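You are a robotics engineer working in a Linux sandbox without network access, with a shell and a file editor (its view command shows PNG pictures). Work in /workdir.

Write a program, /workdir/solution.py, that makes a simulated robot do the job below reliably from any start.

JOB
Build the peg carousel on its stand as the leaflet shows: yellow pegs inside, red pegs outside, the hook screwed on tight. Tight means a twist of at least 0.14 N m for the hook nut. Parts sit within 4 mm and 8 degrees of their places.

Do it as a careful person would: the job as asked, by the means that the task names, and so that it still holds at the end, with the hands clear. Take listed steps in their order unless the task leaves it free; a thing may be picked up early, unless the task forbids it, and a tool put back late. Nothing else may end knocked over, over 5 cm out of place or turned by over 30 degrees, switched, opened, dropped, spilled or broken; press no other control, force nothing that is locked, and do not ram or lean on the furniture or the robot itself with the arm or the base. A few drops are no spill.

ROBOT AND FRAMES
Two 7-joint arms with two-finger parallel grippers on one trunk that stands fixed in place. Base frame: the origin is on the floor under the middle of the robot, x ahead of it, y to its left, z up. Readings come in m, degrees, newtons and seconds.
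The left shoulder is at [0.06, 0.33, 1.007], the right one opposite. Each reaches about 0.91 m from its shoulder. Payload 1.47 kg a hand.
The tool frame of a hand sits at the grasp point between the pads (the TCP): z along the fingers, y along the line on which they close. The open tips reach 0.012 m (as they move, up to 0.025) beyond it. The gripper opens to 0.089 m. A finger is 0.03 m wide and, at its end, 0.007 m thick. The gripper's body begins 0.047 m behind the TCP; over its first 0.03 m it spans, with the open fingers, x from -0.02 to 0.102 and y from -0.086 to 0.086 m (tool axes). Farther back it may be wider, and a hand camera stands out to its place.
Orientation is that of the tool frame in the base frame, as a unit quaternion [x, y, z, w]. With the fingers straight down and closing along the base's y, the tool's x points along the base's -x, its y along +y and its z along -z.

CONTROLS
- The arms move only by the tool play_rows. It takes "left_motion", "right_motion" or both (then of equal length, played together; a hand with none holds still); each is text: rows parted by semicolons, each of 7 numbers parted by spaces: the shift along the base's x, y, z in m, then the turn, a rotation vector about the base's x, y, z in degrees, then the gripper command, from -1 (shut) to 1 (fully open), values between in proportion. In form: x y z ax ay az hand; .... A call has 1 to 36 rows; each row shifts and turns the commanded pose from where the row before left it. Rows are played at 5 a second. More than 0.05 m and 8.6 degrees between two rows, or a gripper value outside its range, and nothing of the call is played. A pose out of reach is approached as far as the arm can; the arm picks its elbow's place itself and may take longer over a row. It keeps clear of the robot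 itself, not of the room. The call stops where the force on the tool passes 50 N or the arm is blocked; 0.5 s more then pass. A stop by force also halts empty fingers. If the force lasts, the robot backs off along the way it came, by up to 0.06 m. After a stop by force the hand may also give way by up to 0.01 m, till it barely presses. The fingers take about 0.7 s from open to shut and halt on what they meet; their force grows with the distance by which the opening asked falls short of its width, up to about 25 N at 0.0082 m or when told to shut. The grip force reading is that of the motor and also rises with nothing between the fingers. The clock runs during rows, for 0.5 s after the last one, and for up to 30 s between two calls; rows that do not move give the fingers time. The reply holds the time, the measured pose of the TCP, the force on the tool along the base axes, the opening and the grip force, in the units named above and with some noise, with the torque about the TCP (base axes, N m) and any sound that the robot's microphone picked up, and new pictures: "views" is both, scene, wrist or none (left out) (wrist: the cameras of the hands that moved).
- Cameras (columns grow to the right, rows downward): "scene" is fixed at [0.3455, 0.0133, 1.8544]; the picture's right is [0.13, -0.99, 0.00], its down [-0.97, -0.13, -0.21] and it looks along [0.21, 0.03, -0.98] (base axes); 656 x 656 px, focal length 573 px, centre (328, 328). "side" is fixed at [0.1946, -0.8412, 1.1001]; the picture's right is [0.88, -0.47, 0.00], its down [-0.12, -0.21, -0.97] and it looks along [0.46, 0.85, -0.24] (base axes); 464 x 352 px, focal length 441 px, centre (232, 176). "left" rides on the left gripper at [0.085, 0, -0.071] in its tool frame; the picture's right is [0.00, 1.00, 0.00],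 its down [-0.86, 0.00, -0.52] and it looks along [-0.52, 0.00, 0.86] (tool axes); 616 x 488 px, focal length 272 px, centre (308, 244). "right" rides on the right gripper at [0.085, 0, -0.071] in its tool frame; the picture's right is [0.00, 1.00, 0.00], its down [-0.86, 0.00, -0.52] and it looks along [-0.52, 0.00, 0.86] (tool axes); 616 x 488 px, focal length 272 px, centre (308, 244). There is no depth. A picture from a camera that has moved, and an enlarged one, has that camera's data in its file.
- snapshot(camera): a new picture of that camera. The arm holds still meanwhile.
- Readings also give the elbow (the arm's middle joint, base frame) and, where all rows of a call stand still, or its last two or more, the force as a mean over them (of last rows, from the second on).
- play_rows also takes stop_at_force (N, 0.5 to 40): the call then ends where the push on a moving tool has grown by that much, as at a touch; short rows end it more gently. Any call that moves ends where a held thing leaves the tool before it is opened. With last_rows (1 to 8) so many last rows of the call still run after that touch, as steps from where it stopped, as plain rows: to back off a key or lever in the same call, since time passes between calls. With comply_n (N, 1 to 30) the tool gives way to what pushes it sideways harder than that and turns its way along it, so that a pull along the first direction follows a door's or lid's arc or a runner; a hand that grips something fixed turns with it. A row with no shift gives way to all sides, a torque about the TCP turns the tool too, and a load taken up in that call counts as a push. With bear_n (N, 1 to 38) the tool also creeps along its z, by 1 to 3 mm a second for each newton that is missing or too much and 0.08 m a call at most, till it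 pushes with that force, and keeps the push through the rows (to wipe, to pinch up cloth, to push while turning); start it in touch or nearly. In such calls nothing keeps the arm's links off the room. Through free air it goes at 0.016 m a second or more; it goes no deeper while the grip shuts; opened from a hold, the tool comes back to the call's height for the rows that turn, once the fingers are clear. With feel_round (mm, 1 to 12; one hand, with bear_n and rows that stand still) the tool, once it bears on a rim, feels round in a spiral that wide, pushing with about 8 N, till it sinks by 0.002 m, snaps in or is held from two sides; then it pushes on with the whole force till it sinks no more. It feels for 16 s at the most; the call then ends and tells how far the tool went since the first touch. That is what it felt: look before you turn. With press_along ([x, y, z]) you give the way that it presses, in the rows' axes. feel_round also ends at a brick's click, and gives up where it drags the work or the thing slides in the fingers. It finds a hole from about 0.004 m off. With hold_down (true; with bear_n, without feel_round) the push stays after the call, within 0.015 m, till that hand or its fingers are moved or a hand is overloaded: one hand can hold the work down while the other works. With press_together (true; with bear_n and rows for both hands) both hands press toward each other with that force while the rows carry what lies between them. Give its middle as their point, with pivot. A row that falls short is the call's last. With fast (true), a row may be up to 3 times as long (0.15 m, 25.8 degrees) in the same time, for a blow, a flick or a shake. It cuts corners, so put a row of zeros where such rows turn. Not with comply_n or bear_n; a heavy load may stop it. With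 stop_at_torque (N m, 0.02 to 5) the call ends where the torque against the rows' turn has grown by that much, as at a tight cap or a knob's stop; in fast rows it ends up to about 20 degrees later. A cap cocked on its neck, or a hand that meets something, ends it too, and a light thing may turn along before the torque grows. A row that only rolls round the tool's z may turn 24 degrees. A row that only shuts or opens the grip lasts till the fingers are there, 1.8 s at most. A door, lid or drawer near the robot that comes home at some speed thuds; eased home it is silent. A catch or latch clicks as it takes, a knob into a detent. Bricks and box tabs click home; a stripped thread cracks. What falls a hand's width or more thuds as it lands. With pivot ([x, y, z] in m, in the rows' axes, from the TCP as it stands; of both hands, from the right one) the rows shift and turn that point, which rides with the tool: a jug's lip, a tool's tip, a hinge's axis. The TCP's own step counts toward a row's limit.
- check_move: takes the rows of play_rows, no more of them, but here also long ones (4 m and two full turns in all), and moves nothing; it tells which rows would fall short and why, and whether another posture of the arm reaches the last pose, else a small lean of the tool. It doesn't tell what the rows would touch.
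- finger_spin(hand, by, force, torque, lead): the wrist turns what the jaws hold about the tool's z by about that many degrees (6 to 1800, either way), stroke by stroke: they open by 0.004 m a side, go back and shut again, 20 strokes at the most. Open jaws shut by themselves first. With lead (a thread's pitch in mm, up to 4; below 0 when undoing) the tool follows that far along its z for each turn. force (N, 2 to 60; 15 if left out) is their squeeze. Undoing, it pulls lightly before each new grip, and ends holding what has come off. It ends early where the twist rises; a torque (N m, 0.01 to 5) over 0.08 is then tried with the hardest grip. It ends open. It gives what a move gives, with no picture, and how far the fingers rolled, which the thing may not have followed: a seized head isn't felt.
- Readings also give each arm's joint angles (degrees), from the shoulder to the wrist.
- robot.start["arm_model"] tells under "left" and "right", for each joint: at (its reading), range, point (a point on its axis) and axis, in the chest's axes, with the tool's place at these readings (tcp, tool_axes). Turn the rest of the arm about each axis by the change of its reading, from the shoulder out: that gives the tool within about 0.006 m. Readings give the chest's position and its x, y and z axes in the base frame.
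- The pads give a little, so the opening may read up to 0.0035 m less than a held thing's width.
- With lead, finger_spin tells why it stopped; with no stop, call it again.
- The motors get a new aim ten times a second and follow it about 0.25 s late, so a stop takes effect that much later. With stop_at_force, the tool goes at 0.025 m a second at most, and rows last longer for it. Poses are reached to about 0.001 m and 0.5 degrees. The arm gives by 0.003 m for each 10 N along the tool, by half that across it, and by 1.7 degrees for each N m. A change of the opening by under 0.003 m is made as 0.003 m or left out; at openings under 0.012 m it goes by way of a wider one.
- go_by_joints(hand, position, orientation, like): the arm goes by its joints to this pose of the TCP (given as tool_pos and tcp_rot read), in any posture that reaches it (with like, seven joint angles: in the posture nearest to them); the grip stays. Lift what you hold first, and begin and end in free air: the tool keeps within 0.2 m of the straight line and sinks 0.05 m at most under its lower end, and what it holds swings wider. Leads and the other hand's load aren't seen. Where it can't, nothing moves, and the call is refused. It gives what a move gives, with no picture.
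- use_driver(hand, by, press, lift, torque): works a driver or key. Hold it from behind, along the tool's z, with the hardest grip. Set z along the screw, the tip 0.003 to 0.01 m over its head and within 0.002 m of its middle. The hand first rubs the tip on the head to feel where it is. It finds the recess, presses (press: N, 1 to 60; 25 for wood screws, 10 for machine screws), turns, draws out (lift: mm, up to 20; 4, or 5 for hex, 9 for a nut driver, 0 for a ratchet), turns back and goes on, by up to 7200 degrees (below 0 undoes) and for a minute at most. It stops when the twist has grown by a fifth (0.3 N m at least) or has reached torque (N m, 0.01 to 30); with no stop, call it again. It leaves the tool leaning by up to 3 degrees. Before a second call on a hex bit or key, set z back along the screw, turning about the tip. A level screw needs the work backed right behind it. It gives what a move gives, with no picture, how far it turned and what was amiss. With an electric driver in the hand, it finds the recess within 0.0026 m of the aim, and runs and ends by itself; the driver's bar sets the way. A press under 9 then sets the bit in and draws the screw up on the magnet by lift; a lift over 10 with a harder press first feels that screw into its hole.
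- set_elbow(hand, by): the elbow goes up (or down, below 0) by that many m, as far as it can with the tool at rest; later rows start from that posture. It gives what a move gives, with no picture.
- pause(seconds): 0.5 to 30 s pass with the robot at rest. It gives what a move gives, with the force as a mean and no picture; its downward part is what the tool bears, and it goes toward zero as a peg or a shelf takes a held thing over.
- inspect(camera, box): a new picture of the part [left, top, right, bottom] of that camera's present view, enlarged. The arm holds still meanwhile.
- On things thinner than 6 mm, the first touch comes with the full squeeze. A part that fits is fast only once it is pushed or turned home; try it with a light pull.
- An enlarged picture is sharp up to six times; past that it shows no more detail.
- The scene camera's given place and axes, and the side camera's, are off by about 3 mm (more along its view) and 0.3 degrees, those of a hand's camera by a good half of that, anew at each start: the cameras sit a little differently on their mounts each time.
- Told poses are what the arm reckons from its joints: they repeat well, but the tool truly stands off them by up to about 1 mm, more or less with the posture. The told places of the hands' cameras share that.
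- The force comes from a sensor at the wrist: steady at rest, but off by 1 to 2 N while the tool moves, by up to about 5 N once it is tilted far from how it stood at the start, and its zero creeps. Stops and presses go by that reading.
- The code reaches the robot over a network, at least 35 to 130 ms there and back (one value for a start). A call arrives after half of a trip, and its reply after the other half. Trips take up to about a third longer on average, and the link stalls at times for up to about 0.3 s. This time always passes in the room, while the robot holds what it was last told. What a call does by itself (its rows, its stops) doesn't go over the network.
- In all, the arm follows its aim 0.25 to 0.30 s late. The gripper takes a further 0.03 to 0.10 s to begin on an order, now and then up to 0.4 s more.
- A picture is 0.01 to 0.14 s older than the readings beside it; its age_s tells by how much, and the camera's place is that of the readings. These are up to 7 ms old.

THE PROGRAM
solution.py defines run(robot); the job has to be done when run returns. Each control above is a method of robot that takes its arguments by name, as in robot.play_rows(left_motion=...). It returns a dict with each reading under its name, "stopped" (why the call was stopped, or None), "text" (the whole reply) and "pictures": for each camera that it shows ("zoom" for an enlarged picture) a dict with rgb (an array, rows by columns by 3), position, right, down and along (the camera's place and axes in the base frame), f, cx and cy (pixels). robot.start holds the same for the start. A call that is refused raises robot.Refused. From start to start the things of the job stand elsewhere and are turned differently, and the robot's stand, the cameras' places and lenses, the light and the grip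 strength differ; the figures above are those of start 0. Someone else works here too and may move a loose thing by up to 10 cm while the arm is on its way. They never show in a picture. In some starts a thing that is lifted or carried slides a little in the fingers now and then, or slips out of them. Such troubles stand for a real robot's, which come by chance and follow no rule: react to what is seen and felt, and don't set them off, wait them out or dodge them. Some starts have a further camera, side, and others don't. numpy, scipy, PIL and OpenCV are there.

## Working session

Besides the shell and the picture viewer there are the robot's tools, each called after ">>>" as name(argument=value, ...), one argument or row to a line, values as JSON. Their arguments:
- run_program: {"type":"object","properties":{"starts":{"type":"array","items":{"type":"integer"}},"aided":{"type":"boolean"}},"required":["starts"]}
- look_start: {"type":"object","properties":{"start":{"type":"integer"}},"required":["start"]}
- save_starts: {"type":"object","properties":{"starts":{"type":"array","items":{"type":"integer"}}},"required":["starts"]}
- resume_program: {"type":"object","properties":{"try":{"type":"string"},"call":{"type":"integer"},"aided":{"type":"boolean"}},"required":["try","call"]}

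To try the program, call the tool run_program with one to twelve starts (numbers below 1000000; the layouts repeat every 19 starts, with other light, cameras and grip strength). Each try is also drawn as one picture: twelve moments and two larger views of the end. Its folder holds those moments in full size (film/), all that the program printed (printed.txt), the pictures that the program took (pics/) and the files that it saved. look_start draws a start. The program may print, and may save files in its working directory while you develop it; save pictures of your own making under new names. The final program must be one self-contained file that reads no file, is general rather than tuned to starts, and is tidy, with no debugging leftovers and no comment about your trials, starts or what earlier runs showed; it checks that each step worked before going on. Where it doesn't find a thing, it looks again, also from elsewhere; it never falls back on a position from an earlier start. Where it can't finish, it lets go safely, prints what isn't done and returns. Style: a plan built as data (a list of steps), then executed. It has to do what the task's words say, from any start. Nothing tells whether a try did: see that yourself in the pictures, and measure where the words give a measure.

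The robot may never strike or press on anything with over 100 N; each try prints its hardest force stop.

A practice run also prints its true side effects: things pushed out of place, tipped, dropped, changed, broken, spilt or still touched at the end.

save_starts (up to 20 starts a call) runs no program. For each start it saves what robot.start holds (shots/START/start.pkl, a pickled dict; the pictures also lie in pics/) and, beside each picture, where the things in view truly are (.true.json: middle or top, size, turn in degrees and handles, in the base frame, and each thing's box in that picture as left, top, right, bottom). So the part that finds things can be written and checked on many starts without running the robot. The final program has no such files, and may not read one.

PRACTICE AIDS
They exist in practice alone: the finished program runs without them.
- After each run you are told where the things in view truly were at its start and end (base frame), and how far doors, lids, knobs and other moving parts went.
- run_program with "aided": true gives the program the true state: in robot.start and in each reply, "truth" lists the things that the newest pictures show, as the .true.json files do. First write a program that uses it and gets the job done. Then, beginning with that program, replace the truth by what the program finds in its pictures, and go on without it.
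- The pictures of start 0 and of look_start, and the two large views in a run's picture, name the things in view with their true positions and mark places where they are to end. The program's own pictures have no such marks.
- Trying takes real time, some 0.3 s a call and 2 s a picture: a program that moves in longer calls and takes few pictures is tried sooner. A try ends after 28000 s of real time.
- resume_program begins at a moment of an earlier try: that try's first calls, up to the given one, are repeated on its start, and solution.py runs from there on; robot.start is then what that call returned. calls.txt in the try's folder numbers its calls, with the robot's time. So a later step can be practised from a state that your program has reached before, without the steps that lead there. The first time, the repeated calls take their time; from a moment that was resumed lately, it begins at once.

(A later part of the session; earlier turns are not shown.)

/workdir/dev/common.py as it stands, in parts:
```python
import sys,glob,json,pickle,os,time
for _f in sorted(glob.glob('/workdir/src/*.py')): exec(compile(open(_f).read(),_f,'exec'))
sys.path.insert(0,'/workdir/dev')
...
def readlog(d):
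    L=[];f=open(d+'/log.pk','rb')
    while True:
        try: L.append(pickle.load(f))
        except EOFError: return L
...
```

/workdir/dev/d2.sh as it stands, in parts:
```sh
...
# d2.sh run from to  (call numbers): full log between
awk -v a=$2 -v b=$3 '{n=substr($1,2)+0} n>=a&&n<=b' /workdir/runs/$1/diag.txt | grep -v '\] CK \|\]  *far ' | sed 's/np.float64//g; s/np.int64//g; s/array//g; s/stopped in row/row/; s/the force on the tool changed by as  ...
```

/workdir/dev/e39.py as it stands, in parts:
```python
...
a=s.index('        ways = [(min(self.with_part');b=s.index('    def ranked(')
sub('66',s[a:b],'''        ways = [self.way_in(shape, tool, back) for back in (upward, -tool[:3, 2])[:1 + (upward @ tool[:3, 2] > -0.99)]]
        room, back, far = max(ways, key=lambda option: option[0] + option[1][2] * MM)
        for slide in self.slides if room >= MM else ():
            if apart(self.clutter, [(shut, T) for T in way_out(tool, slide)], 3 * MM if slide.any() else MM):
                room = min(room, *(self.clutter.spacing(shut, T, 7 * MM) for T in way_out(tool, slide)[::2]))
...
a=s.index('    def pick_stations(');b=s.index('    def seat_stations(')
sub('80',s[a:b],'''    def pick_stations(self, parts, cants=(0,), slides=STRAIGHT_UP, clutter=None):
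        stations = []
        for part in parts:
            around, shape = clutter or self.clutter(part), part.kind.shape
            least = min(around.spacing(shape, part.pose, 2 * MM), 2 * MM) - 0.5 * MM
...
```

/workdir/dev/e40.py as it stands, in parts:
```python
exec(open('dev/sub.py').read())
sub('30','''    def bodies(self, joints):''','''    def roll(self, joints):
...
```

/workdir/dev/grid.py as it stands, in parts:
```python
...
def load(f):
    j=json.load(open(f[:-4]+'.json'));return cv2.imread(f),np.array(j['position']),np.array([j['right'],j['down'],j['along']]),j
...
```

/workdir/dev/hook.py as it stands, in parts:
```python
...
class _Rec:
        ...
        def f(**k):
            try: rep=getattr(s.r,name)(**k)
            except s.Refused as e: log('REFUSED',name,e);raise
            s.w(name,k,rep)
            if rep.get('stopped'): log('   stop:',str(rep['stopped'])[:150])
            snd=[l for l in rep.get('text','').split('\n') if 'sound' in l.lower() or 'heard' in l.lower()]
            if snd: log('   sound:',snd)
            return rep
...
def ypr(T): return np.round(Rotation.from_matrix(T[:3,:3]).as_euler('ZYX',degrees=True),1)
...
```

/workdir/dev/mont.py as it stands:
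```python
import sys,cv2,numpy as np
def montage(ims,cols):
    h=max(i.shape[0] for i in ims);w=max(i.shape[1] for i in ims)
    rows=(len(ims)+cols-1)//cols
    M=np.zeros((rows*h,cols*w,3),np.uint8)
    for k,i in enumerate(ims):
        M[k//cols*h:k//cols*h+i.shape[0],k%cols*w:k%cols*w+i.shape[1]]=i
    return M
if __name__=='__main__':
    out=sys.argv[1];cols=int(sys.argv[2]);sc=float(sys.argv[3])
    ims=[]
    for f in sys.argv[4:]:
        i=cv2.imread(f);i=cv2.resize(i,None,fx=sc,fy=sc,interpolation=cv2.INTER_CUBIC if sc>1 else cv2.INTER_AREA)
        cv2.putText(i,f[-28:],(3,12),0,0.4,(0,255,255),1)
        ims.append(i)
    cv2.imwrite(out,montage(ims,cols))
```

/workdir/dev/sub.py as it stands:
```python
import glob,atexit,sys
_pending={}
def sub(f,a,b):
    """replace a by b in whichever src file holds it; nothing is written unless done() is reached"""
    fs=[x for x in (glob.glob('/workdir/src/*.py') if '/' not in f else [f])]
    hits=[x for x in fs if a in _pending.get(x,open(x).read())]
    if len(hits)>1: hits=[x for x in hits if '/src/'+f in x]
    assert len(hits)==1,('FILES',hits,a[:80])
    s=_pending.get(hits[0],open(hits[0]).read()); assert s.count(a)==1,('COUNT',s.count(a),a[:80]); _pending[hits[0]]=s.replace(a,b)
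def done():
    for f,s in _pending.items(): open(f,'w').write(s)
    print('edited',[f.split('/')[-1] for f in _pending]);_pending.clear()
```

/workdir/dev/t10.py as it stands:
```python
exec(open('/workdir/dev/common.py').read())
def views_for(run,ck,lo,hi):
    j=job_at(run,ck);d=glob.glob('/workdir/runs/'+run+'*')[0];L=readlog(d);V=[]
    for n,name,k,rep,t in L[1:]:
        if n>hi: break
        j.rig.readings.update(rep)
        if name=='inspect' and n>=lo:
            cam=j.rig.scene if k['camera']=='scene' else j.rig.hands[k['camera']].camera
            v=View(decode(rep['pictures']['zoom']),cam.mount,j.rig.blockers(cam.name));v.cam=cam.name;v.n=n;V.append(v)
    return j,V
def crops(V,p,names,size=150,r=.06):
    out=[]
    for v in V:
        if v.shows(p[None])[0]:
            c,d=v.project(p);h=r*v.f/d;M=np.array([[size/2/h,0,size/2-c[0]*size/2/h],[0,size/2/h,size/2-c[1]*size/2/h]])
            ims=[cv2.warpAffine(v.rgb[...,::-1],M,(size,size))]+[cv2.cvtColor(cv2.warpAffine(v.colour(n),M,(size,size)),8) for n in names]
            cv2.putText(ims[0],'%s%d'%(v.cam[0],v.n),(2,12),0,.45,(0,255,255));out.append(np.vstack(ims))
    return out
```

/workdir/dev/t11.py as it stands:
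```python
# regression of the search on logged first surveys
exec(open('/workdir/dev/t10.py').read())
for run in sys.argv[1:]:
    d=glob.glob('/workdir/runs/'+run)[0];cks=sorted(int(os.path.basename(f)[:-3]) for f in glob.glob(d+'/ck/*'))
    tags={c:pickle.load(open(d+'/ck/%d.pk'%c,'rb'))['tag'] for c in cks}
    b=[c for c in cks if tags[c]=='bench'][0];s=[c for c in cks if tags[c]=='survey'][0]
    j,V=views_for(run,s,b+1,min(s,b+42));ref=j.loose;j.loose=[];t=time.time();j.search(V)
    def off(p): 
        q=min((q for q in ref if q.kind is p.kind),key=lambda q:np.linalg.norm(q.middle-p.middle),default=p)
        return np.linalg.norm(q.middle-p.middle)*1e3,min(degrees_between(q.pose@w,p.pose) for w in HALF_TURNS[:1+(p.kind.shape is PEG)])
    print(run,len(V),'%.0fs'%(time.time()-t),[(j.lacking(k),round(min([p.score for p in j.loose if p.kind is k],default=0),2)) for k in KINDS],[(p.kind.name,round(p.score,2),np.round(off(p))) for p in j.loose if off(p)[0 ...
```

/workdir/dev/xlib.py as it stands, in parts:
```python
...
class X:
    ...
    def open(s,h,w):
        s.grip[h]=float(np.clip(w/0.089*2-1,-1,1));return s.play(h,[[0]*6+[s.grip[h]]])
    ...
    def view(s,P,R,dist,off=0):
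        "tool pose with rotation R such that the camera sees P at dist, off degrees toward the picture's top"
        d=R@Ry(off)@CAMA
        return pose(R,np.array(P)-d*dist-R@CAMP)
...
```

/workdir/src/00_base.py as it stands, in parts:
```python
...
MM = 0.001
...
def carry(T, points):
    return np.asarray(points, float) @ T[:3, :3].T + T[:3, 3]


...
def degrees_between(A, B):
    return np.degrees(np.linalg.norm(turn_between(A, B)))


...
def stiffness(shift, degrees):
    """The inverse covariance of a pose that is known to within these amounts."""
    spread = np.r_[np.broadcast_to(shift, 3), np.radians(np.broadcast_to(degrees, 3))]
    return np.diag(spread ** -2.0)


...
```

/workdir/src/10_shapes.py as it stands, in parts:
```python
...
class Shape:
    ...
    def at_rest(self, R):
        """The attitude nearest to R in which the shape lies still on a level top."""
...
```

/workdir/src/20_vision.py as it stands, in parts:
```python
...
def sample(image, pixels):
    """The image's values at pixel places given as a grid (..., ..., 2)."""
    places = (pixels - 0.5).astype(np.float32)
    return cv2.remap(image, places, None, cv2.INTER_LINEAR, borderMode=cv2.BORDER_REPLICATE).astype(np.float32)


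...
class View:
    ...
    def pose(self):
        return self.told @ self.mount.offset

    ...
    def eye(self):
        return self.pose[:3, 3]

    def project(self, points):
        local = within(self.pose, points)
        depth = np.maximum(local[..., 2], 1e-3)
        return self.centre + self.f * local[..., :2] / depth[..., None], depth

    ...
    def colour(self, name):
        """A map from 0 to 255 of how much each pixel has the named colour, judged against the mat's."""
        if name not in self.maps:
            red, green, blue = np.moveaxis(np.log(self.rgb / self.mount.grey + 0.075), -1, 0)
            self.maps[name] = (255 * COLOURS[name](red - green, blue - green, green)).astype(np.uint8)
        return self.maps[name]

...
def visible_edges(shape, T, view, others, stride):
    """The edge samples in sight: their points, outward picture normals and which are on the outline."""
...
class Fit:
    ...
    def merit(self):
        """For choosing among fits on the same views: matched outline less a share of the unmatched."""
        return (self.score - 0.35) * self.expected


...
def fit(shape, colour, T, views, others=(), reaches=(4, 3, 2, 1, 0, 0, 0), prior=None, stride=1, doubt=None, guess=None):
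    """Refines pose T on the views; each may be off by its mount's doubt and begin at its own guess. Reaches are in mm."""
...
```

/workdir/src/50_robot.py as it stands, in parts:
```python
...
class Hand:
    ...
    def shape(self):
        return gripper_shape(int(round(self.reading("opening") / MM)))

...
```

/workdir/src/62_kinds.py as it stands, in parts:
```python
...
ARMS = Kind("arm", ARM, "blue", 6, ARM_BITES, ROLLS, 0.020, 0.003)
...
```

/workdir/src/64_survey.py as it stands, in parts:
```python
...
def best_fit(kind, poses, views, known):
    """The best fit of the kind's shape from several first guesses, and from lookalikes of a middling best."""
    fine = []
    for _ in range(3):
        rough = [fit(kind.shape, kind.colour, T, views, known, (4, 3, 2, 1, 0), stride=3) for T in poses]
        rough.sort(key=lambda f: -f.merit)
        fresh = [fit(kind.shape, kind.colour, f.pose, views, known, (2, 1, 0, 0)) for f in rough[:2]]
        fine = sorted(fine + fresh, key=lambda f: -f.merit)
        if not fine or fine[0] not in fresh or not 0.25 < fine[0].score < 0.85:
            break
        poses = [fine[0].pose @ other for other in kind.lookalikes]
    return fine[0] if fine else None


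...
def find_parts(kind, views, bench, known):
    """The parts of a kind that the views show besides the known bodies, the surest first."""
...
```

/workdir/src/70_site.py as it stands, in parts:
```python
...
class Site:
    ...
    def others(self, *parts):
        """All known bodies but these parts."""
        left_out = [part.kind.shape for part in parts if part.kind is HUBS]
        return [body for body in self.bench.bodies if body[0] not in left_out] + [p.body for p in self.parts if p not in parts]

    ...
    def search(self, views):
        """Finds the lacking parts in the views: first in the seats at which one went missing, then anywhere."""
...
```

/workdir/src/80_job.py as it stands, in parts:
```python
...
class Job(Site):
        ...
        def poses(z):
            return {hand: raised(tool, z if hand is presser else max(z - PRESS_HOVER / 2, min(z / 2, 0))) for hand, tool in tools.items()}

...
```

View /workdir/dev/m1.png

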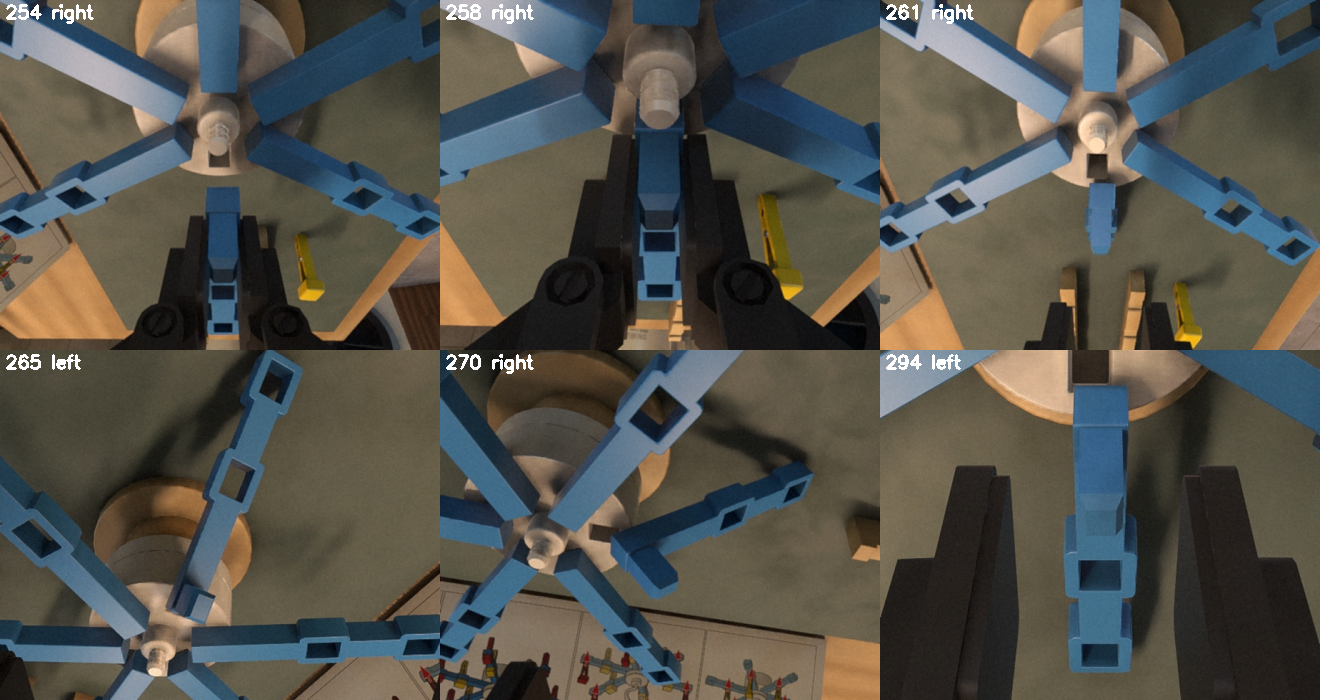

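```bash
cd /workdir && grep "survey\|look around" runs/039_start23/diag.txt | head -8 | cut -c1-200; sed -n 150,204p src/20_vision.py; cat > dev/t14.py <<'E'
exec(open('/workdir/dev/t10.py').read())
# lookalikes of every surveyed part on the first survey's views
for run in sys.argv[1:]:
    d=glob.glob('/workdir/runs/'+run)[0];cks=sorted(int(os.path.basename(f)[:-3]) for f in glob.glob(d+'/ck/*'))
    tags={c:pickle.load(open(d+'/ck/%d.pk'%c,'rb'))['tag'] for c in cks}
    b=[c for c in cks if tags[c]=='bench'][0];s=[c for c in cks if tags[c]=='survey'][0]
    j,V=views_for(run,s,b+1,s);out=[];t=time.time()
    for p in j.loose:
        if p.kind is not ARMS: continue
        k=p.kind;O=j.others(p)
        fs=[fit(k.shape,k.colour,fit(k.shape,k.colour,p.pose@w,V,O,(4,3,2,1,0),stride=3).pose,V,O,(2,1,0,0)) for w in (np.eye(4),*k.lookalikes)]
        alt=max(fs[1:],key=lambda f:f.merit*(degrees_between(f.pose,p.pose)>30))
        out.append('%d:%.2f/%.2f %.2f%s'%(round(ypr(p.pose)[2]/90)*90,fs[0].score,alt.score,alt.merit/fs[0].merit,'!!'*int(alt.merit>fs[0].merit)))
    print(run,' | '.join(out),'%.0fs'%(time.time()-t),flush=True)
E
python dev/t14.py 039_start{23,19,21,22,24,25,33,37}
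```

```text
[27 42]    look around [0.66  0.309 0.748]
[42 56]    look around [ 0.659 -0.231  0.748]
[58 75]    look around [0.713 0.468 0.774]
[75 125] survey arm[73, 87, 88, 92, 93, 96] yellow peg[91, 92, 93, 93, 93, 94] red peg[92, 93, 95, 95, 95, 95] hook[106]
[75 125] CK 74 survey
[181 342]    look around [ 0.573 -0.039  0.748]
[196 357] survey arm[73, 88, 93] yellow peg[91, 92, 93, 93, 93, 94] red peg[92, 93, 95, 95, 95, 95] hook[108]
[196 357] CK 195 survey
    normal *= np.sign(((view.project(carry(T, point + MM * out)[keep])[0] - pixels) * normal).sum(1, keepdims=True))
    return world[keep], normal, outline[keep]


def nearest_peak(strength, offsets, width, least):
    """Per row, the offset of the peak that is strongest once weighted toward zero; NaN for none."""
    middle = strength[:, 1:-1]
    peaks = (middle >= strength[:, :-2]) & (middle > strength[:, 2:]) & (middle > least)
    worth = np.where(peaks, middle * np.exp(-0.5 * (offsets[1:-1] / width) ** 2), -1)
    rows, best = np.arange(len(strength)), worth.argmax(1) + 1
    before, top, after = (strength[rows, best + k] for k in (-1, 0, 1))
    between = 0.5 * (before - after) / np.minimum(before - 2 * top + after, -1e-9)
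    return np.where(peaks.any(1), offsets[best] + between * (offsets[1] - offsets[0]), np.nan)


def edge_offsets(view, colour, pixels, normal, reach):
    """Pixels from each sample to the picture's edge: where a colour ends or, with no colour, any edge."""
    offsets = np.linspace(-reach, reach, 2 * int(np.clip(1.5 * reach, 6, 24)) + 1)
    gap = max(1.0, offsets[1] - offsets[0]) * (1.2 if colour else 0.7)
    places = pixels[:, None] + offsets[:, None] * normal[:, None]
    image = view.colour(colour) if colour else view.rgb
    step = sample(image, places - gap * normal[:, None]) - sample(image, places + gap * normal[:, None])
    if colour:
        return nearest_peak(step, offsets, 0.7 * reach, 64)
    return nearest_peak(np.linalg.norm(step, axis=2), offsets, 0.6 * reach, 7.0)


def measure(shape, colour, sighting, others, reach, stride=1):
    """Updates a sighting's information from the edges within reach (m); returns the pull on its pose.

    With no reach the final, fine search is made, which takes the creases too.
    """
    view, T = sighting.view, sighting.pose
    world, normal, outline = visible_edges(shape, T, view, others, stride)
    sighting.information, sighting.matched, sighting.expected = np.zeros((6, 6)), 0, 0
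    if len(world) < 8:
        return np.zeros(6)
    pixels, depth = view.project(world)
    scale = view.f / np.median(depth)
    if colour == "light":
        outline[:] = True
    span = max(3.0, (reach or 0.6 * MM) * scale)
    offset = edge_offsets(view, colour if reach else None, pixels, normal, span)
    if reach:
        offset[~outline] = np.nan
    close = abs(offset) < max(1.2, 0.35 * MM * scale)
    if not reach and colour != "light":
        close &= sample(view.colour(colour), (pixels - 0.7 * span * normal)[None])[0] > 100
    sighting.matched, sighting.expected = int((close & outline).sum()), int(outline.sum() * TELLING.get(colour, 1))
    found = np.isfinite(offset)
    if found.sum() < 8:
        return np.zeros(6)
    offset, world, normal, pixels, depth = (a[found] for a in (offset, world, normal, pixels, depth))
    pull = np.c_[normal * view.f, -((pixels - view.centre) * normal).sum(1)] / depth[:, None] @ view.pose[:3, :3].T
    slope = np.c_[pull, np.cross(world - T[:3, 3], pull)]
039_start23 0:0.94/0.84 0.83 | 0:0.93/0.87 0.87 | 0:0.92/0.82 0.82 | 0:0.90/0.82 0.85 | 0:0.88/0.71 0.67 | 180:0.73/0.79 1.17!! 5s
039_start19 0:0.91/0.82 0.83 | 0:0.91/0.84 0.85 | 0:0.84/0.73 0.73 | 0:0.84/0.76 0.82 | 0:0.87/0.77 0.79 | 0:0.77/0.72 0.90 3s
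039_start21 0:0.85/0.79 0.91 | 0:0.76/0.69 0.79 | 0:0.80/0.73 0.89 | 0:0.73/0.67 0.80 | 90:0.65/0.56 0.69 | 0:0.65/0.57 0.73 5s
039_start22 0:0.96/0.86 0.85 | 0:0.94/0.86 0.88 | 0:0.85/0.75 0.80 | 0:0.88/0.81 0.90 | 0:0.77/0.67 0.76 | 0:0.79/0.78 0.98 5s
039_start24 0:0.82/0.73 0.85 | 0:0.92/0.79 0.75 | 0:0.86/0.73 0.73 | 0:0.85/0.73 0.78 | 0:0.84/0.73 0.76 | 0:0.79/0.77 0.99 6s
039_start25 0:0.94/0.85 0.86 | 0:0.93/0.83 0.81 | 0:0.86/0.78 0.84 | -90:0.81/0.73 0.78 | 0:0.75/0.68 0.79 | -90:0.62/0.49 0.53 4s
039_start33 0:0.95/0.86 0.83 | 0:0.94/0.86 0.83 | 0:0.92/0.84 0.82 | 0:0.89/0.78 0.83 | 0:0.91/0.86 0.86 | 0:0.84/0.66 0.63 3s
039_start37 0:0.95/0.84 0.82 | 0:0.93/0.81 0.81 | 0:0.94/0.84 0.83 | 0:0.89/0.80 0.84 | 0:0.92/0.77 0.76 | 0:0.88/0.77 0.81 4s
```

```bash
cd /workdir && cat > dev/t15.py <<'E'
exec(open('/workdir/dev/t10.py').read())
def stray(k,f,O):
    n=m=0
    for s in f.sightings:
        w,nr,o=visible_edges(k.shape,s.pose,s.view,O,1)
        if len(w)<8: continue
        px,d=s.view.project(w);sc=s.view.f/np.median(d)
        ins=sample(s.view.colour(k.colour),(px-max(2,2*MM*sc)*nr)[None])[0]
        n+=((ins<100)&o).sum();m+=o.sum()
    return n/max(m,1)
for run in sys.argv[1:]:
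    d=glob.glob('/workdir/runs/'+run)[0];cks=sorted(int(os.path.basename(f)[:-3]) for f in glob.glob(d+'/ck/*'))
    tags={c:pickle.load(open(d+'/ck/%d.pk'%c,'rb'))['tag'] for c in cks}
    b=[c for c in cks if tags[c]=='bench'][0];s=[c for c in cks if tags[c]=='survey'][0]
    j,V=views_for(run,s,b+1,s);out=[];t=time.time()
    for p in j.loose:
        if p.kind is not ARMS: continue
        k=p.kind;O=j.others(p)
        fs=[fit(k.shape,k.colour,fit(k.shape,k.colour,p.pose@w,V,O,(4,3,2,1,0),stride=3).pose,V,O,(2,1,0,0)) for w in (np.eye(4),*k.lookalikes)]
        alt=max(fs[1:],key=lambda f:f.merit*(degrees_between(f.pose,p.pose)>30))
        out.append('%.2f %.0f/%.0f'%(alt.merit/fs[0].merit,100*stray(k,fs[0],O),100*stray(k,alt,O)))
    print(run,' | '.join(out),flush=True)
E
python dev/t15.py 039_start{23,19,21,22,24,25,33,37} 038_start{27,28,29,30}
```

```text
039_start23 0.83 0/8 | 0.87 1/5 | 0.82 0/8 | 0.85 0/4 | 0.67 0/5 | 1.17 9/5
039_start19 0.83 1/6 | 0.85 1/7 | 0.73 2/10 | 0.82 3/7 | 0.79 3/9 | 0.90 0/8
039_start21 0.91 3/9 | 0.79 4/9 | 0.89 4/11 | 0.80 4/7 | 0.69 2/14 | 0.73 6/7
039_start22 0.85 0/8 | 0.88 0/6 | 0.80 2/9 | 0.90 0/5 | 0.76 7/15 | 0.98 3/5
039_start24 0.85 5/12 | 0.75 0/7 | 0.73 0/8 | 0.78 0/9 | 0.76 0/9 | 0.99 1/6
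039_start25 0.86 0/6 | 0.81 1/8 | 0.84 4/11 | 0.78 4/8 | 0.79 4/9 | 0.53 1/18
039_start33 0.83 0/7 | 0.83 0/6 | 0.82 1/7 | 0.83 7/16 | 0.86 0/3 | 0.63 0/4
039_start37 0.82 0/6 | 0.81 1/9 | 0.83 0/6 | 0.84 0/3 | 0.76 0/3 | 0.81 0/3
038_start27 0.73 0/15 | 0.87 2/10 | 0.81 0/6 | 0.81 0/7 | 0.94 0/5 | 0.76 1/6
038_start28 0.84 0/4 | 0.80 1/10 | 0.84 0/9 | 0.67 0/6 | 0.88 0/6 | 0.82 0/6
038_start29 0.77 0/13 | 0.87 0/6 | 0.86 0/5 | 0.87 1/4 | 0.75 3/10 | 0.85 0/4
038_start30 0.80 0/8 | 0.81 0/6 | 0.82 0/7 | 0.85 0/3 | 0.90 0/6 | 0.88 2/4
```

```bash
cd /workdir && cat > dev/t16.py <<'E'
exec(open('/workdir/dev/t10.py').read())
_bf=best_fit;_f=fit
def best_fit(kind,poses,views,known):
    global fit
    if kind is ARMS and poses and poses[0][1,3]>0.39 and poses[0][0,3]>0.68:
        def fit(*a,**k):
            f=_f(*a,**k);print('   ',k.get('stride',1),ypr(a[2]).round(),'->',ypr(f.pose).round(),f.pose[:3,3].round(3),'%.2f %.0f'%(f.score,f.merit));return f
    r=_bf(kind,poses,views,known);fit=_f;return r
j,V=views_for('039_start23',74,21,74);print([v.n for v in V]);j.loose=[]
j.search([v for v in V if v.n<58]);print([(p.kind.name,round(p.score,2)) for p in j.loose if p.kind is ARMS])
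j.search(V);print([(p.kind.name,round(p.score,2),ypr(p.pose)) for p in j.loose if p.kind is ARMS])
ims=crops(V,np.array([0.717,0.463,0.755]),[],260,.075);cv2.imwrite('dev/m1.png',np.vstack([np.hstack((ims+[ims[0]*0]*10)[k:k+5]) for k in (0,5)]))
E
python dev/t16.py
```

```text
[21, 22, 23, 24, 25, 26, 28, 29, 30, 31, 33, 34, 35, 36, 38, 39, 40, 41, 44, 45, 46, 47, 49, 50, 51, 52, 54, 55, 56, 57, 61, 62, 63, 64, 66, 67, 68, 69, 71, 72, 73, 74]
    3 [ 84.  21. 155.] -> [ 84.  21. 154.] [0.71  0.418 0.79 ] 0.41 19
    3 [ 82.  27. -27.] -> [ 83.  25. -29.] [0.711 0.417 0.79 ] 0.33 -7
    1 [ 84.  21. 154.] -> [ 84.  21. 154.] [0.71  0.418 0.79 ] 0.43 70
    1 [ 83.  25. -29.] -> [ 83.  25. -30.] [0.711 0.417 0.79 ] 0.36 11
    3 [  84.   21. -116.] -> [  83.   23. -118.] [0.716 0.417 0.79 ] 0.38 9
    3 [ 84.  21. -26.] -> [ 84.  21. -29.] [0.714 0.414 0.781] 0.40 16
    3 [84. 21. 64.] -> [83. 23. 62.] [0.705 0.417 0.786] 0.42 17
    1 [83. 23. 62.] -> [83. 23. 61.] [0.705 0.416 0.785] 0.43 61
    1 [ 84.  21. -29.] -> [ 84.  21. -29.] [0.714 0.414 0.781] 0.39 38
[('arm', 0.95), ('arm', 0.93), ('arm', 0.92), ('arm', 0.87), ('arm', 0.85), ('arm', 0.43)]
    3 [88. 14. -2.] -> [87. 16. -1.] [0.715 0.411 0.77 ] 0.65 186
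    3 [ 88.  10. 164.] -> [ 88.  12. 164.] [0.716 0.412 0.776] 0.46 68
    3 [ 82.  29. -27.] -> [ 82.  27. -30.] [0.711 0.419 0.79 ] 0.34 -3
    1 [87. 16. -1.] -> [87. 16. -0.] [0.715 0.411 0.769] 0.82 842
    1 [ 88.  12. 164.] -> [ 88.  13. 164.] [0.716 0.413 0.777] 0.49 276
    3 [87. 16. 90.] -> [86. 17. 96.] [0.709 0.413 0.776] 0.49 70
    3 [ 87.  16. 180.] -> [ 87.  16. 179.] [0.715 0.414 0.781] 0.74 230
    3 [ 87.  16. -90.] -> [ 87.  15. -86.] [0.722 0.411 0.773] 0.36 6
    1 [ 87.  16. 179.] -> [ 87.  16. 180.] [0.715 0.414 0.781] 0.73 680
    1 [86. 17. 96.] -> [86. 17. 97.] [0.709 0.413 0.776] 0.48 184
[('arm', 0.95, array([94.36, 10.66, -0.2 ])), ('arm', 0.93, array([-0.14,  0.05, -0.11])), ('arm', 0.92, array([-6.77, 10.66,  0.06])), ('arm', 0.87, array([-0.17,  0.06, -0.29])), ('arm', 0.85, array([-85.37,  10.44,   0.05])), ('arm', 0.8, array([86.67, 15.57, -0.17]))]
```

View /workdir/dev/m1.png

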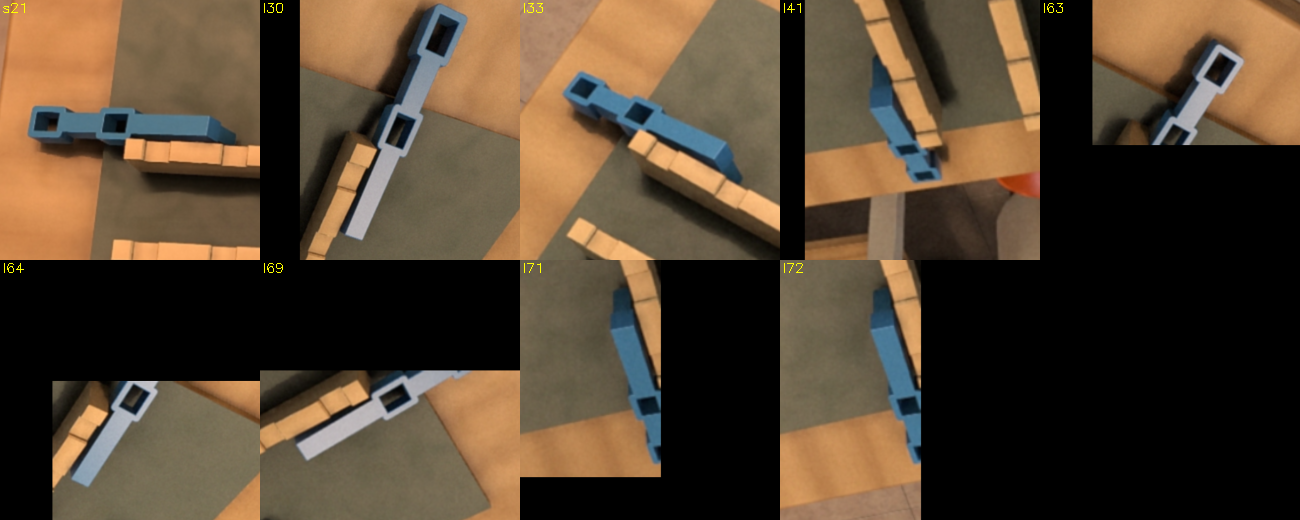

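```bash
cd /workdir && grep -n "class Sighting" -A12 src/20_vision.py; grep -n "merit" src/*.py; cat > dev/e41.py <<'E'
exec(open('dev/sub.py').read())
sub('20','''    sighting.information, sighting.matched, sighting.expected = np.zeros((6, 6)), 0, 0
''','''    sighting.information, sighting.matched, sighting.stray, sighting.expected = np.zeros((6, 6)), 0, 0, 0
''')
sub('20','''(pixels - 0.7 * span * normal)[None])[0] > 100
''','''(pixels - 0.7 * span * normal)[None])[0] > 100
        sighting.stray = int((sample(view.colour(colour), (pixels - max(2, 2 * MM * scale) * normal)[None])[0] < 100)[outline].sum())
''')
sub('20','''less a share of the unmatched."""
        return (self.score - 0.35) * self.expected
''','''less a share of the unmatched, and less that off the colour."""
        return (self.score - 0.35) * self.expected - sum(s.stray for s in self.sightings)
''')
done()
E

```

```text
120:class Sighting:
121-    """A thing's pose as one view has it: information matrix and the share of its outline that matches."""
122-    view: View
123-    pose: np.ndarray
124-    information: np.ndarray = field(default_factory=lambda: np.zeros((6, 6)))
125-    matched: int = 0
126-    expected: int = 0
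127-
128-
129-def visible_edges(shape, T, view, others, stride):
130-    """The edge samples in sight: their points, outward picture normals and which are on the outline."""
131-    point, along, one, two = (a[::stride] for a in shape.edges)
132-    eye = within(T, view.eye)
src/20_vision.py:230:    def merit(self):
src/64_survey.py:137:        rough.sort(key=lambda f: -f.merit)
src/64_survey.py:139:        fine = sorted(fine + fresh, key=lambda f: -f.merit)
src/70_site.py:152:        best = max(fits, key=lambda f: f.merit)
```

```bash
cd /workdir && cat >> dev/e41.py <<'E'
sub('20','''    matched: int = 0
    expected: int = 0
''','''    matched: int = 0
    stray: int = 0
    expected: int = 0
''')
sub('20','''information matrix and the share of its outline that matches."""''','''information matrix, and how much of its outline matches or lies off its colour."""''')
sub('64','''    for _ in range(3):
        rough''','''    for _ in range(5):
        rough''')
sub('64','''not 0.25 < fine[0].score < 0.85:''','''not 0.25 < fine[0].score < (1 if kind is ARMS else 0.85):''')
done()
E
python dev/e41.py; (python dev/t11.py 039_start{23,19,21,22} 038_start{27,28,29,30} 037_start7 037_start17 > dev/o1.txt 2>&1 &) ; python dev/t11.py 039_start{24,25,33,37} 038_start{31,32,34,37} 037_start1 037_start16 > dev/o2.txt 2>&1; sleep 20; cat dev/o1.txt dev/o2.txt | sed 's/np.float64//g;s/array//g'
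```

```text
edited ['20_vision.py']
edited ['20_vision.py', '64_survey.py']
039_start23 30 55s [(0, 0.43), (0, 0.92), (0, 0.91), (0, 1.07)] [('arm', 0.62, ([1., 6.])), ('arm', 0.43, ([ 7., 26.]))]
039_start19 30 46s [(0, 0.77), (0, 0.75), (1, 0.76), (0, 0.87)] []
039_start21 31 77s [(0, 0.75), (0, 0.64), (0, 0.57), (0, 0.85)] [('red peg', 0.57, ([2., 1.]))]
039_start22 33 56s [(0, 0.66), (0, 0.66), (0, 0.76), (0, 0.86)] []
038_start27 32 52s [(0, 0.72), (0, 0.91), (0, 0.9), (0, 1.05)] []
038_start28 31 46s [(0, 0.88), (0, 0.88), (0, 0.9), (0, 0.7)] []
038_start29 31 44s [(0, 0.75), (0, 0.85), (0, 0.91), (0, 1.13)] []
038_start30 30 40s [(0, 0.9), (0, 0.89), (0, 0.88), (0, 0.9)] []
037_start7 31 47s [(0, 0.63), (0, 0.83), (0, 0.84), (0, 0.94)] [('arm', 0.63, ([1., 6.]))]
037_start17 30 39s [(0, 0.53), (0, 0.85), (0, 0.92), (0, 0.83)] [('arm', 0.53, ([ 6., 31.]))]
039_start24 33 52s [(0, 0.85), (0, 0.91), (1, 0.85), (0, 1.03)] []
039_start25 30 51s [(0, 0.6), (0, 0.75), (0, 0.87), (0, 0.92)] []
039_start33 32 71s [(0, 0.85), (0, 0.73), (0, 0.75), (0, 1.12)] []
039_start37 33 68s [(0, 0.88), (0, 0.88), (0, 0.92), (0, 0.95)] []
038_start31 32 54s [(0, 0.84), (0, 0.82), (0, 0.84), (0, 0.85)] []
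038_start32 32 45s [(0, 0.74), (0, 0.85), (0, 0.91), (0, 0.91)] [('red peg', 0.96, ([2., 0.]))]
038_start34 32 44s [(0, 0.58), (0, 0.68), (0, 0.82), (0, 0.93)] []
038_start37 33 59s [(0, 0.89), (0, 0.87), (0, 0.93), (0, 0.97)] []
037_start1 31 54s [(0, 0.84), (0, 0.85), (0, 0.7), (0, 1.1)] [('arm', 0.91, ([152.,  34.])), ('yellow peg', 0.93, ([79., 70.]))]
037_start16 30 31s [(0, 0.71), (0, 0.84), (0, 0.65), (0, 1.1)] []
```

```bash
cd /workdir && mkdir -p /tmp/old && cp -r bak/src_039 /tmp/old/src && sed 's#/workdir/src/#/tmp/old/src/#' dev/common.py > /tmp/old/common.py && sed 's#/workdir/dev/common.py#/tmp/old/common.py#' dev/t10.py > /tmp/old/t10.py && sed 's#/workdir/dev/t10.py#/tmp/old/t10.py#' dev/t11.py > /tmp/old/t11.py && (python /tmp/old/t11.py 039_start23 037_start7 037_start17 039_start25 038_start34 039_start22| sed 's/np.float64//g;s/array//g' > dev/o1.txt &) ; cat > dev/t16.py <<'E'
exec(open('/workdir/dev/t10.py').read())
_bf=best_fit;_f=fit
def best_fit(kind,poses,views,known):
    global fit
    L=[]
    def fit(*a,**k):
        f=_f(*a,**k);L.append('    %s %s -> %s %s %.2f %.0f stray %d of %d'%(k.get('stride',1),ypr(a[2]).round(),ypr(f.pose).round(),f.pose[:3,3].round(3),f.score,f.merit,sum(s.stray for s in f.sightings),f.expected));return f
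    r=_bf(kind,poses,views,known);fit=_f
    if kind is ARMS and r and 0.45<r.score<0.7: print('\n'.join(L),'\n')
    return r
for run in ('039_start23','037_start7'):
    d=glob.glob('/workdir/runs/'+run)[0];cks=sorted(int(os.path.basename(f)[:-3]) for f in glob.glob(d+'/ck/*'))
    tags={c:pickle.load(open(d+'/ck/%d.pk'%c,'rb'))['tag'] for c in cks}
    b=[c for c in cks if tags[c]=='bench'][0];s=[c for c in cks if tags[c]=='survey'][0]
    j,V=views_for(run,s,b+1,min(s,b+42));j.loose=[];find_parts(ARMS,V,j.bench,j.others())
E
python dev/t16.py; sleep 200; cat dev/o1.txt
```

```text
    3 [-85.   9.   1.] -> [-85.  10.   6.] [0.543 0.399 0.77 ] 0.49 57 stray 0 of 415
    3 [-86.   1. 179.] -> [ -85.    4. -179.] [0.542 0.399 0.769] 0.41 7 stray 18 of 427
    3 [ 96.   4. -16.] -> [ 96.   5. -16.] [0.552 0.299 0.767] 0.24 -146 stray 100 of 405
    1 [-85.  10.   6.] -> [-85.  10.   6.] [0.544 0.399 0.77 ] 0.57 268 stray 11 of 1272
    1 [ -85.    4. -179.] -> [ -85.    4. -179.] [0.542 0.399 0.77 ] 0.57 255 stray 38 of 1325
    3 [-85.  10.  96.] -> [-86.  11. 102.] [0.549 0.398 0.777] 0.31 -52 stray 38 of 342
    3 [ -85.   10. -174.] -> [ -85.   10. -170.] [0.542 0.397 0.782] 0.47 28 stray 22 of 420
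    3 [-85.  10. -84.] -> [-85.  10. -76.] [0.537 0.398 0.774] 0.34 -43 stray 38 of 347
    1 [ -85.   10. -170.] -> [ -85.   11. -172.] [0.542 0.397 0.782] 0.51 146 stray 60 of 1307
    1 [-85.  10. -76.] -> [-85.  11. -75.] [0.537 0.398 0.774] 0.40 -64 stray 115 of 1003 

    3 [ 91.   2. -75.] -> [ 91.   1. -80.] [0.616 0.359 0.759] 0.41 -28 stray 45 of 311
    3 [ 91.   3. -56.] -> [ 91.   1. -80.] [0.616 0.359 0.759] 0.44 -19 stray 48 of 308
    3 [-91.   8. 106.] -> [-89.   6. 106.] [0.614 0.492 0.776] 0.33 -76 stray 68 of 324
    3 [-89.   3. 114.] -> [-89.   2. 108.] [0.613 0.488 0.772] 0.32 -54 stray 44 of 328
    3 [-91.   9.  85.] -> [-89.   9.  94.] [0.614 0.492 0.775] 0.29 -62 stray 45 of 291
    3 [-90.   5. 114.] -> [-89.   4. 106.] [0.614 0.485 0.771] 0.27 -92 stray 65 of 328
    3 [-89.  10. -97.] -> [-89.  11. -95.] [0.603 0.49  0.777] 0.29 -82 stray 65 of 308
    3 [-89.   2. 141.] -> [-90.   1. 115.] [0.613 0.486 0.774] 0.28 -87 stray 63 of 333
    1 [ 91.   1. -80.] -> [ 91.   1. -82.] [0.616 0.359 0.759] 0.58 51 stray 163 of 925
    1 [ 91.   1. -80.] -> [ 91.   1. -82.] [0.616 0.359 0.759] 0.58 44 stray 167 of 932
    3 [91.  1.  8.] -> [91.  1. 16.] [0.609 0.359 0.754] 0.22 -123 stray 83 of 314
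    3 [91.  1. 98.] -> [ 91.   0. 100.] [0.605 0.359 0.76 ] 0.38 -45 stray 53 of 283
    3 [  91.    1. -172.] -> [  91.    0. -167.] [0.612 0.359 0.765] 0.20 -149 stray 102 of 323
    1 [ 91.   0. 100.] -> [91.  0. 98.] [0.604 0.359 0.76 ] 0.54 -23 stray 180 of 834
    1 [91.  1. 16.] -> [91.  1. 16.] [0.609 0.359 0.753] 0.27 -325 stray 253 of 927 

039_start23 30 34s [(0, 0.43), (0, 0.92), (0, 0.91), (0, 1.07)] [('arm', 0.43, ([ 7., 26.]))]
037_start7 31 25s [(0, 0.63), (0, 0.83), (0, 0.84), (0, 0.94)] [('arm', 0.63, ([1., 6.]))]
037_start17 30 24s [(0, 0.53), (0, 0.85), (0, 0.92), (0, 0.83)] [('arm', 0.53, ([ 6., 31.]))]
039_start25 30 28s [(0, 0.6), (0, 0.75), (0, 0.87), (0, 0.92)] []
038_start34 32 24s [(0, 0.58), (0, 0.68), (0, 0.83), (0, 0.93)] []
039_start22 33 25s [(0, 0.66), (0, 0.66), (0, 0.76), (0, 0.86)] [('arm', 0.77, ([ 20., 180.]))]
```

```bash
cd /workdir && grep -n "def at_rest" -A16 src/10_shapes.py; cat > dev/e42.py <<'E'
exec(open('dev/sub.py').read())
sub('64','''        poses = [fine[0].pose @ other for other in kind.lookalikes]
''','''        best, resting = fine[0].pose, kind.shape.at_rest(fine[0].pose[:3, :3])
        poses = [best @ other for other in kind.lookalikes] + [pose(resting, carry(best, kind.shape.middle) - resting @ kind.shape.middle)]
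''')
sub('64','''and from lookalikes of a middling best."""''','''then from the best one's lookalikes and resting pose."""''')
sub('64','''        if not fine or fine[0] not in fresh or not 0.25 < fine[0].score < (1 if kind is ARMS else 0.85):
            break
''','''        if not fine or fine[0].merit < merit + 0.01 * fine[0].expected or not 0.25 < fine[0].score < (1 if kind is ARMS else 0.85):
            break
        merit = fine[0].merit
''')
sub('64','''    fine = []
    for _ in range(5):''','''    fine, merit = [], -np.inf
    for _ in range(5):''')
done()
E
python dev/e42.py; (python dev/t11.py 039_start{23,19,21,22} 038_start{27,28} 037_start7 037_start17 > dev/o1.txt 2>&1 &) ; python dev/t11.py 039_start{24,25,33,37} 038_start{31,32,34} 037_start16 > dev/o2.txt 2>&1; sleep 20; cat dev/o1.txt dev/o2.txt | sed 's/np.float64//g;s/array//g'
```

```text
73:    def at_rest(self, R):
74-        """The attitude nearest to R in which the shape lies still on a level top."""
75-        normals, offsets = np.split(ConvexHull(self.corners).equations, [3], axis=1)
76-        centre = self.cloud.mean(0)
77-        feet = centre - normals * (normals @ centre[:, None] + offsets)
78-        steady = normals[(normals @ feet.T + offsets).max(0) < 1e-7] @ R.T
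79-        down = steady[steady[:, 2].argmin()]
80-        return spin(units(np.cross(UP, down)) * np.radians(lean(-down))) @ R
81-
82-
83-def thinned(points, cell):
84-    return points[np.unique(np.floor(points / cell + 0.5), axis=0, return_index=True)[1]]
85-
86-
87-def box(xs, ys, zs):
88-    return np.array(list(itertools.product(xs, ys, zs)), float)
89-
edited ['64_survey.py']
039_start23 30 53s [(0, 0.43), (0, 0.92), (0, 0.91), (0, 1.07)] [('arm', 0.43, ([ 7., 26.]))]
039_start19 30 49s [(0, 0.77), (0, 0.75), (1, 0.75), (0, 0.87)] []
039_start21 31 50s [(0, 0.75), (0, 0.64), (0, 0.57), (0, 0.85)] [('red peg', 0.57, ([2., 1.]))]
039_start22 33 44s [(0, 0.66), (0, 0.66), (0, 0.8), (0, 0.86)] []
038_start27 32 46s [(0, 0.76), (0, 0.91), (0, 0.9), (0, 1.05)] []
038_start28 31 50s [(0, 0.88), (0, 0.88), (0, 0.9), (0, 0.76)] []
037_start7 31 63s [(0, 0.7), (0, 0.83), (0, 0.83), (0, 0.94)] []
037_start17 30 41s [(0, 0.54), (0, 0.85), (0, 0.92), (0, 0.81)] [('arm', 0.54, ([ 5., 26.]))]
039_start24 33 50s [(0, 0.85), (0, 0.91), (1, 0.84), (0, 1.03)] []
039_start25 30 53s [(0, 0.67), (0, 0.75), (0, 0.87), (0, 0.92)] []
039_start33 32 44s [(0, 0.85), (0, 0.73), (0, 0.75), (0, 1.12)] []
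039_start37 33 65s [(0, 0.88), (0, 0.88), (0, 0.92), (0, 0.95)] []
038_start31 32 44s [(0, 0.84), (0, 0.82), (0, 0.84), (0, 0.85)] []
038_start32 32 44s [(0, 0.74), (0, 0.84), (0, 0.91), (0, 0.91)] [('red peg', 0.96, ([2., 0.]))]
038_start34 32 56s [(0, 0.57), (0, 0.7), (0, 0.84), (0, 0.93)] []
037_start16 30 49s [(0, 0.76), (0, 0.83), (0, 0.65), (0, 1.1)] []
```

```bash
cd /workdir && cat > dev/t17.py <<'E'
exec(open('/workdir/dev/t10.py').read())
import re
for run in sys.argv[1:]:
    d=glob.glob('/workdir/runs/'+run)[0];lines=open(d+'/diag.txt').read().split('\n');out=[];L=readlog(d)
    for a,b in zip(lines,lines[1:]):
        m=re.search(r"(?:plan \('|park )(arm|hook|yellow peg|red peg)'?,? (?:array\()?\[([^\]]*)\]",a)
        if m and 'refit' in b and (m.group(1) in ('arm','hook')):
            n=int(b[1:].split()[0])-1;at=np.array(m.group(2).replace(',',' ').split(),float)
            j,V=views_for(run,int(a[1:].split()[0])-1,n,n)
            p=min(j.loose,key=lambda p:np.linalg.norm(p.pose[:3,3]-at));k=p.kind;O=j.others(p);pr=stiffness((2*MM,2*MM,.8*MM),(1,1,3))
            fs=[fit(k.shape,k.colour,p.pose@w,V,O,prior=pr,doubt=.1*MM) for w in (np.eye(4),*k.lookalikes)]
            alt=max(fs[1:],key=lambda f:f.merit)
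            out.append('%s%.2f %+.2f'%(k.name[0],fs[0].score,(alt.merit-fs[0].merit)/fs[0].expected))
    print(run,' | '.join(out),flush=True)
E
(python dev/t17.py 039_start{23,19,21,22} 038_start{27,28} > dev/o1.txt 2>&1 &); python dev/t17.py 039_start{24,25,33,37} 038_start{31,32,34} > dev/o2.txt 2>&1; sleep 10; cat dev/o1.txt dev/o2.txt
```

```text
039_start23 a0.86 -0.05 | a0.94 -0.05 | a0.88 -0.02 | a0.95 -0.05 | a0.93 -0.04 | a0.91 -0.04 | a0.88 -0.01 | a0.96 -0.08 | a0.97 -0.03 | h1.06 -0.09
039_start19 a0.89 -0.06 | a0.93 -0.06 | a0.98 -0.05 | a0.82 +0.01 | a0.94 -0.04 | a0.91 -0.06 | a0.91 -0.05 | a0.83 +0.02 | a0.91 +0.01 | h1.05 -0.29
039_start21 a0.97 -0.26 | a0.97 -0.26 | a0.97 -0.08 | a0.92 -0.04 | a0.86 +0.01 | a0.95 -0.13 | a0.87 -0.05 | a0.91 -0.07 | h0.94 -0.21
039_start22 a0.91 -0.08 | a0.92 -0.04 | a0.96 -0.05 | a0.91 -0.04 | a0.95 -0.07 | a0.93 -0.05 | a0.97 -0.06 | a0.86 -0.00 | h1.01 -0.13 | h0.36 +0.09 | h1.05 +0.01 | h0.23 +0.00 | h0.55 +0.07 | h0.20 +0.08 | h1.10 +0.05 | h0.80 +0.01
038_start27 h1.10 -0.10 | a0.94 -0.05 | a0.92 -0.05 | a0.95 -0.04 | a0.93 -0.04 | a0.89 -0.03 | a0.98 -0.24 | h1.20 -0.17
038_start28 h1.21 -0.02 | a0.97 -0.05 | a0.98 -0.05 | a0.87 -0.11 | a0.92 -0.01 | a0.90 -0.05 | a0.90 -0.06 | h1.09 -0.26
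039_start24 a0.97 -0.06 | h1.12 -0.01 | a0.95 -0.04 | a0.93 -0.07 | a0.95 -0.05 | a0.96 -0.01 | a0.88 -0.04 | a0.94 -0.04 | h1.12 -0.26
039_start25 a0.89 -0.24 | a0.95 -0.05 | a0.89 -0.03 | a0.88 -0.03 | a0.91 -0.25 | a0.95 -0.29 | a0.91 -0.04 | h1.09 -0.30
039_start33 a0.94 -0.03 | a0.93 -0.05 | a0.95 -0.05 | h1.10 -0.33 | a0.95 -0.05 | a0.92 -0.05 | a0.96 -0.05 | h0.78 -0.05
039_start37 a0.94 -0.05 | a0.95 -0.03 | a0.95 -0.05 | a0.90 -0.06 | h0.95 -0.36 | a0.89 -0.07 | a0.86 -0.04 | a0.86 -0.05 | h0.61 +0.07
038_start31 h0.91 -0.16 | a0.92 -0.05 | a0.97 -0.06 | a0.90 -0.03 | a0.91 -0.02 | a0.84 +0.02 | a0.96 -0.06 | h1.06 -0.28
038_start32 a0.91 -0.23 | a0.77 +0.04 | a0.89 -0.05 | a0.80 +0.00 | a0.81 +0.01 | a0.81 -0.01 | a0.93 -0.17 | h1.09 -0.32
038_start34 a0.92 -0.05 | a0.94 -0.06 | a0.95 -0.06 | a0.92 -0.06 | a0.92 -0.05 | a0.86 -0.03 | a0.79 -0.05 | h1.03 -0.25
```

```bash
cd /workdir && cat > dev/t18.py <<'E'
exec(open('/workdir/dev/t10.py').read())
for d in sorted(glob.glob('/workdir/runs/03[5-9]*')):
    run=os.path.basename(d)
    if not os.path.exists(d+'/diag.txt') or not glob.glob(d+'/ck/*'): continue
    lines=open(d+'/diag.txt').read().split('\n');out=[]
    for i,a in enumerate(lines):
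        if a.endswith(' passed'):
            ck=int(a.split()[3]);b=[l for l in lines[max(0,i-4):i] if 'refit' in l]
            if not b or 'arm' not in b[-1]: continue
            n=int(b[-1][1:].split()[0])-1;n0=int([l for l in lines[max(0,i-7):i] if 'in hand' in l][-1][1:].split()[0])-1
            try: j,V=views_for(run,ck,n0,n)
            except Exception as e: continue
            c=pickle.load(open(d+'/ck/%d.pk'%ck,'rb'));T=[p[1] for a,p,g in c['hands'] if p][0];k=ARMS;pr=stiffness(1.2*MM,1)
            o=''
            for W in ([V[0]],[V[-1]]):
                fs=[fit(k.shape,k.colour,T@w,W,j.others(),prior=pr,doubt=.1*MM) for w in (np.eye(4),*k.lookalikes)]
                alt=max(fs[1:],key=lambda f:f.merit);o+=' %.2f %+.2f'%(fs[0].score,(alt.merit-fs[0].merit)/fs[0].expected)
            out.append(o)
    if out: print(run,' | '.join(out),flush=True)
E
python dev/t18.py
```

```text
036_start16  0.86 -0.03 0.86 -0.03
036_start17  0.84 +0.02 0.87 +0.01 |  0.79 -0.26 0.80 -0.03
037_start16  0.87 -0.29 0.88 -0.05
037_start17  0.87 +0.02 0.96 -0.05 |  0.80 -0.21 0.80 -0.04
037_start7  0.83 -0.34 0.92 -0.06 |  0.84 -0.04 0.87 -0.06
038_start27  0.38 +0.20 0.88 -0.04
038_start29  0.80 -0.32 0.92 -0.05
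039_start21  0.91 -0.04 0.75 -0.03 |  0.91 -0.12 0.93 -0.15 |  0.76 -0.62 0.86 -0.07
039_start23  0.79 +0.05 0.79 +0.14 |  0.91 -0.02 0.92 -0.07
039_start25  0.80 -0.35 0.98 -0.06 |  0.79 -0.02 0.95 -0.06
```

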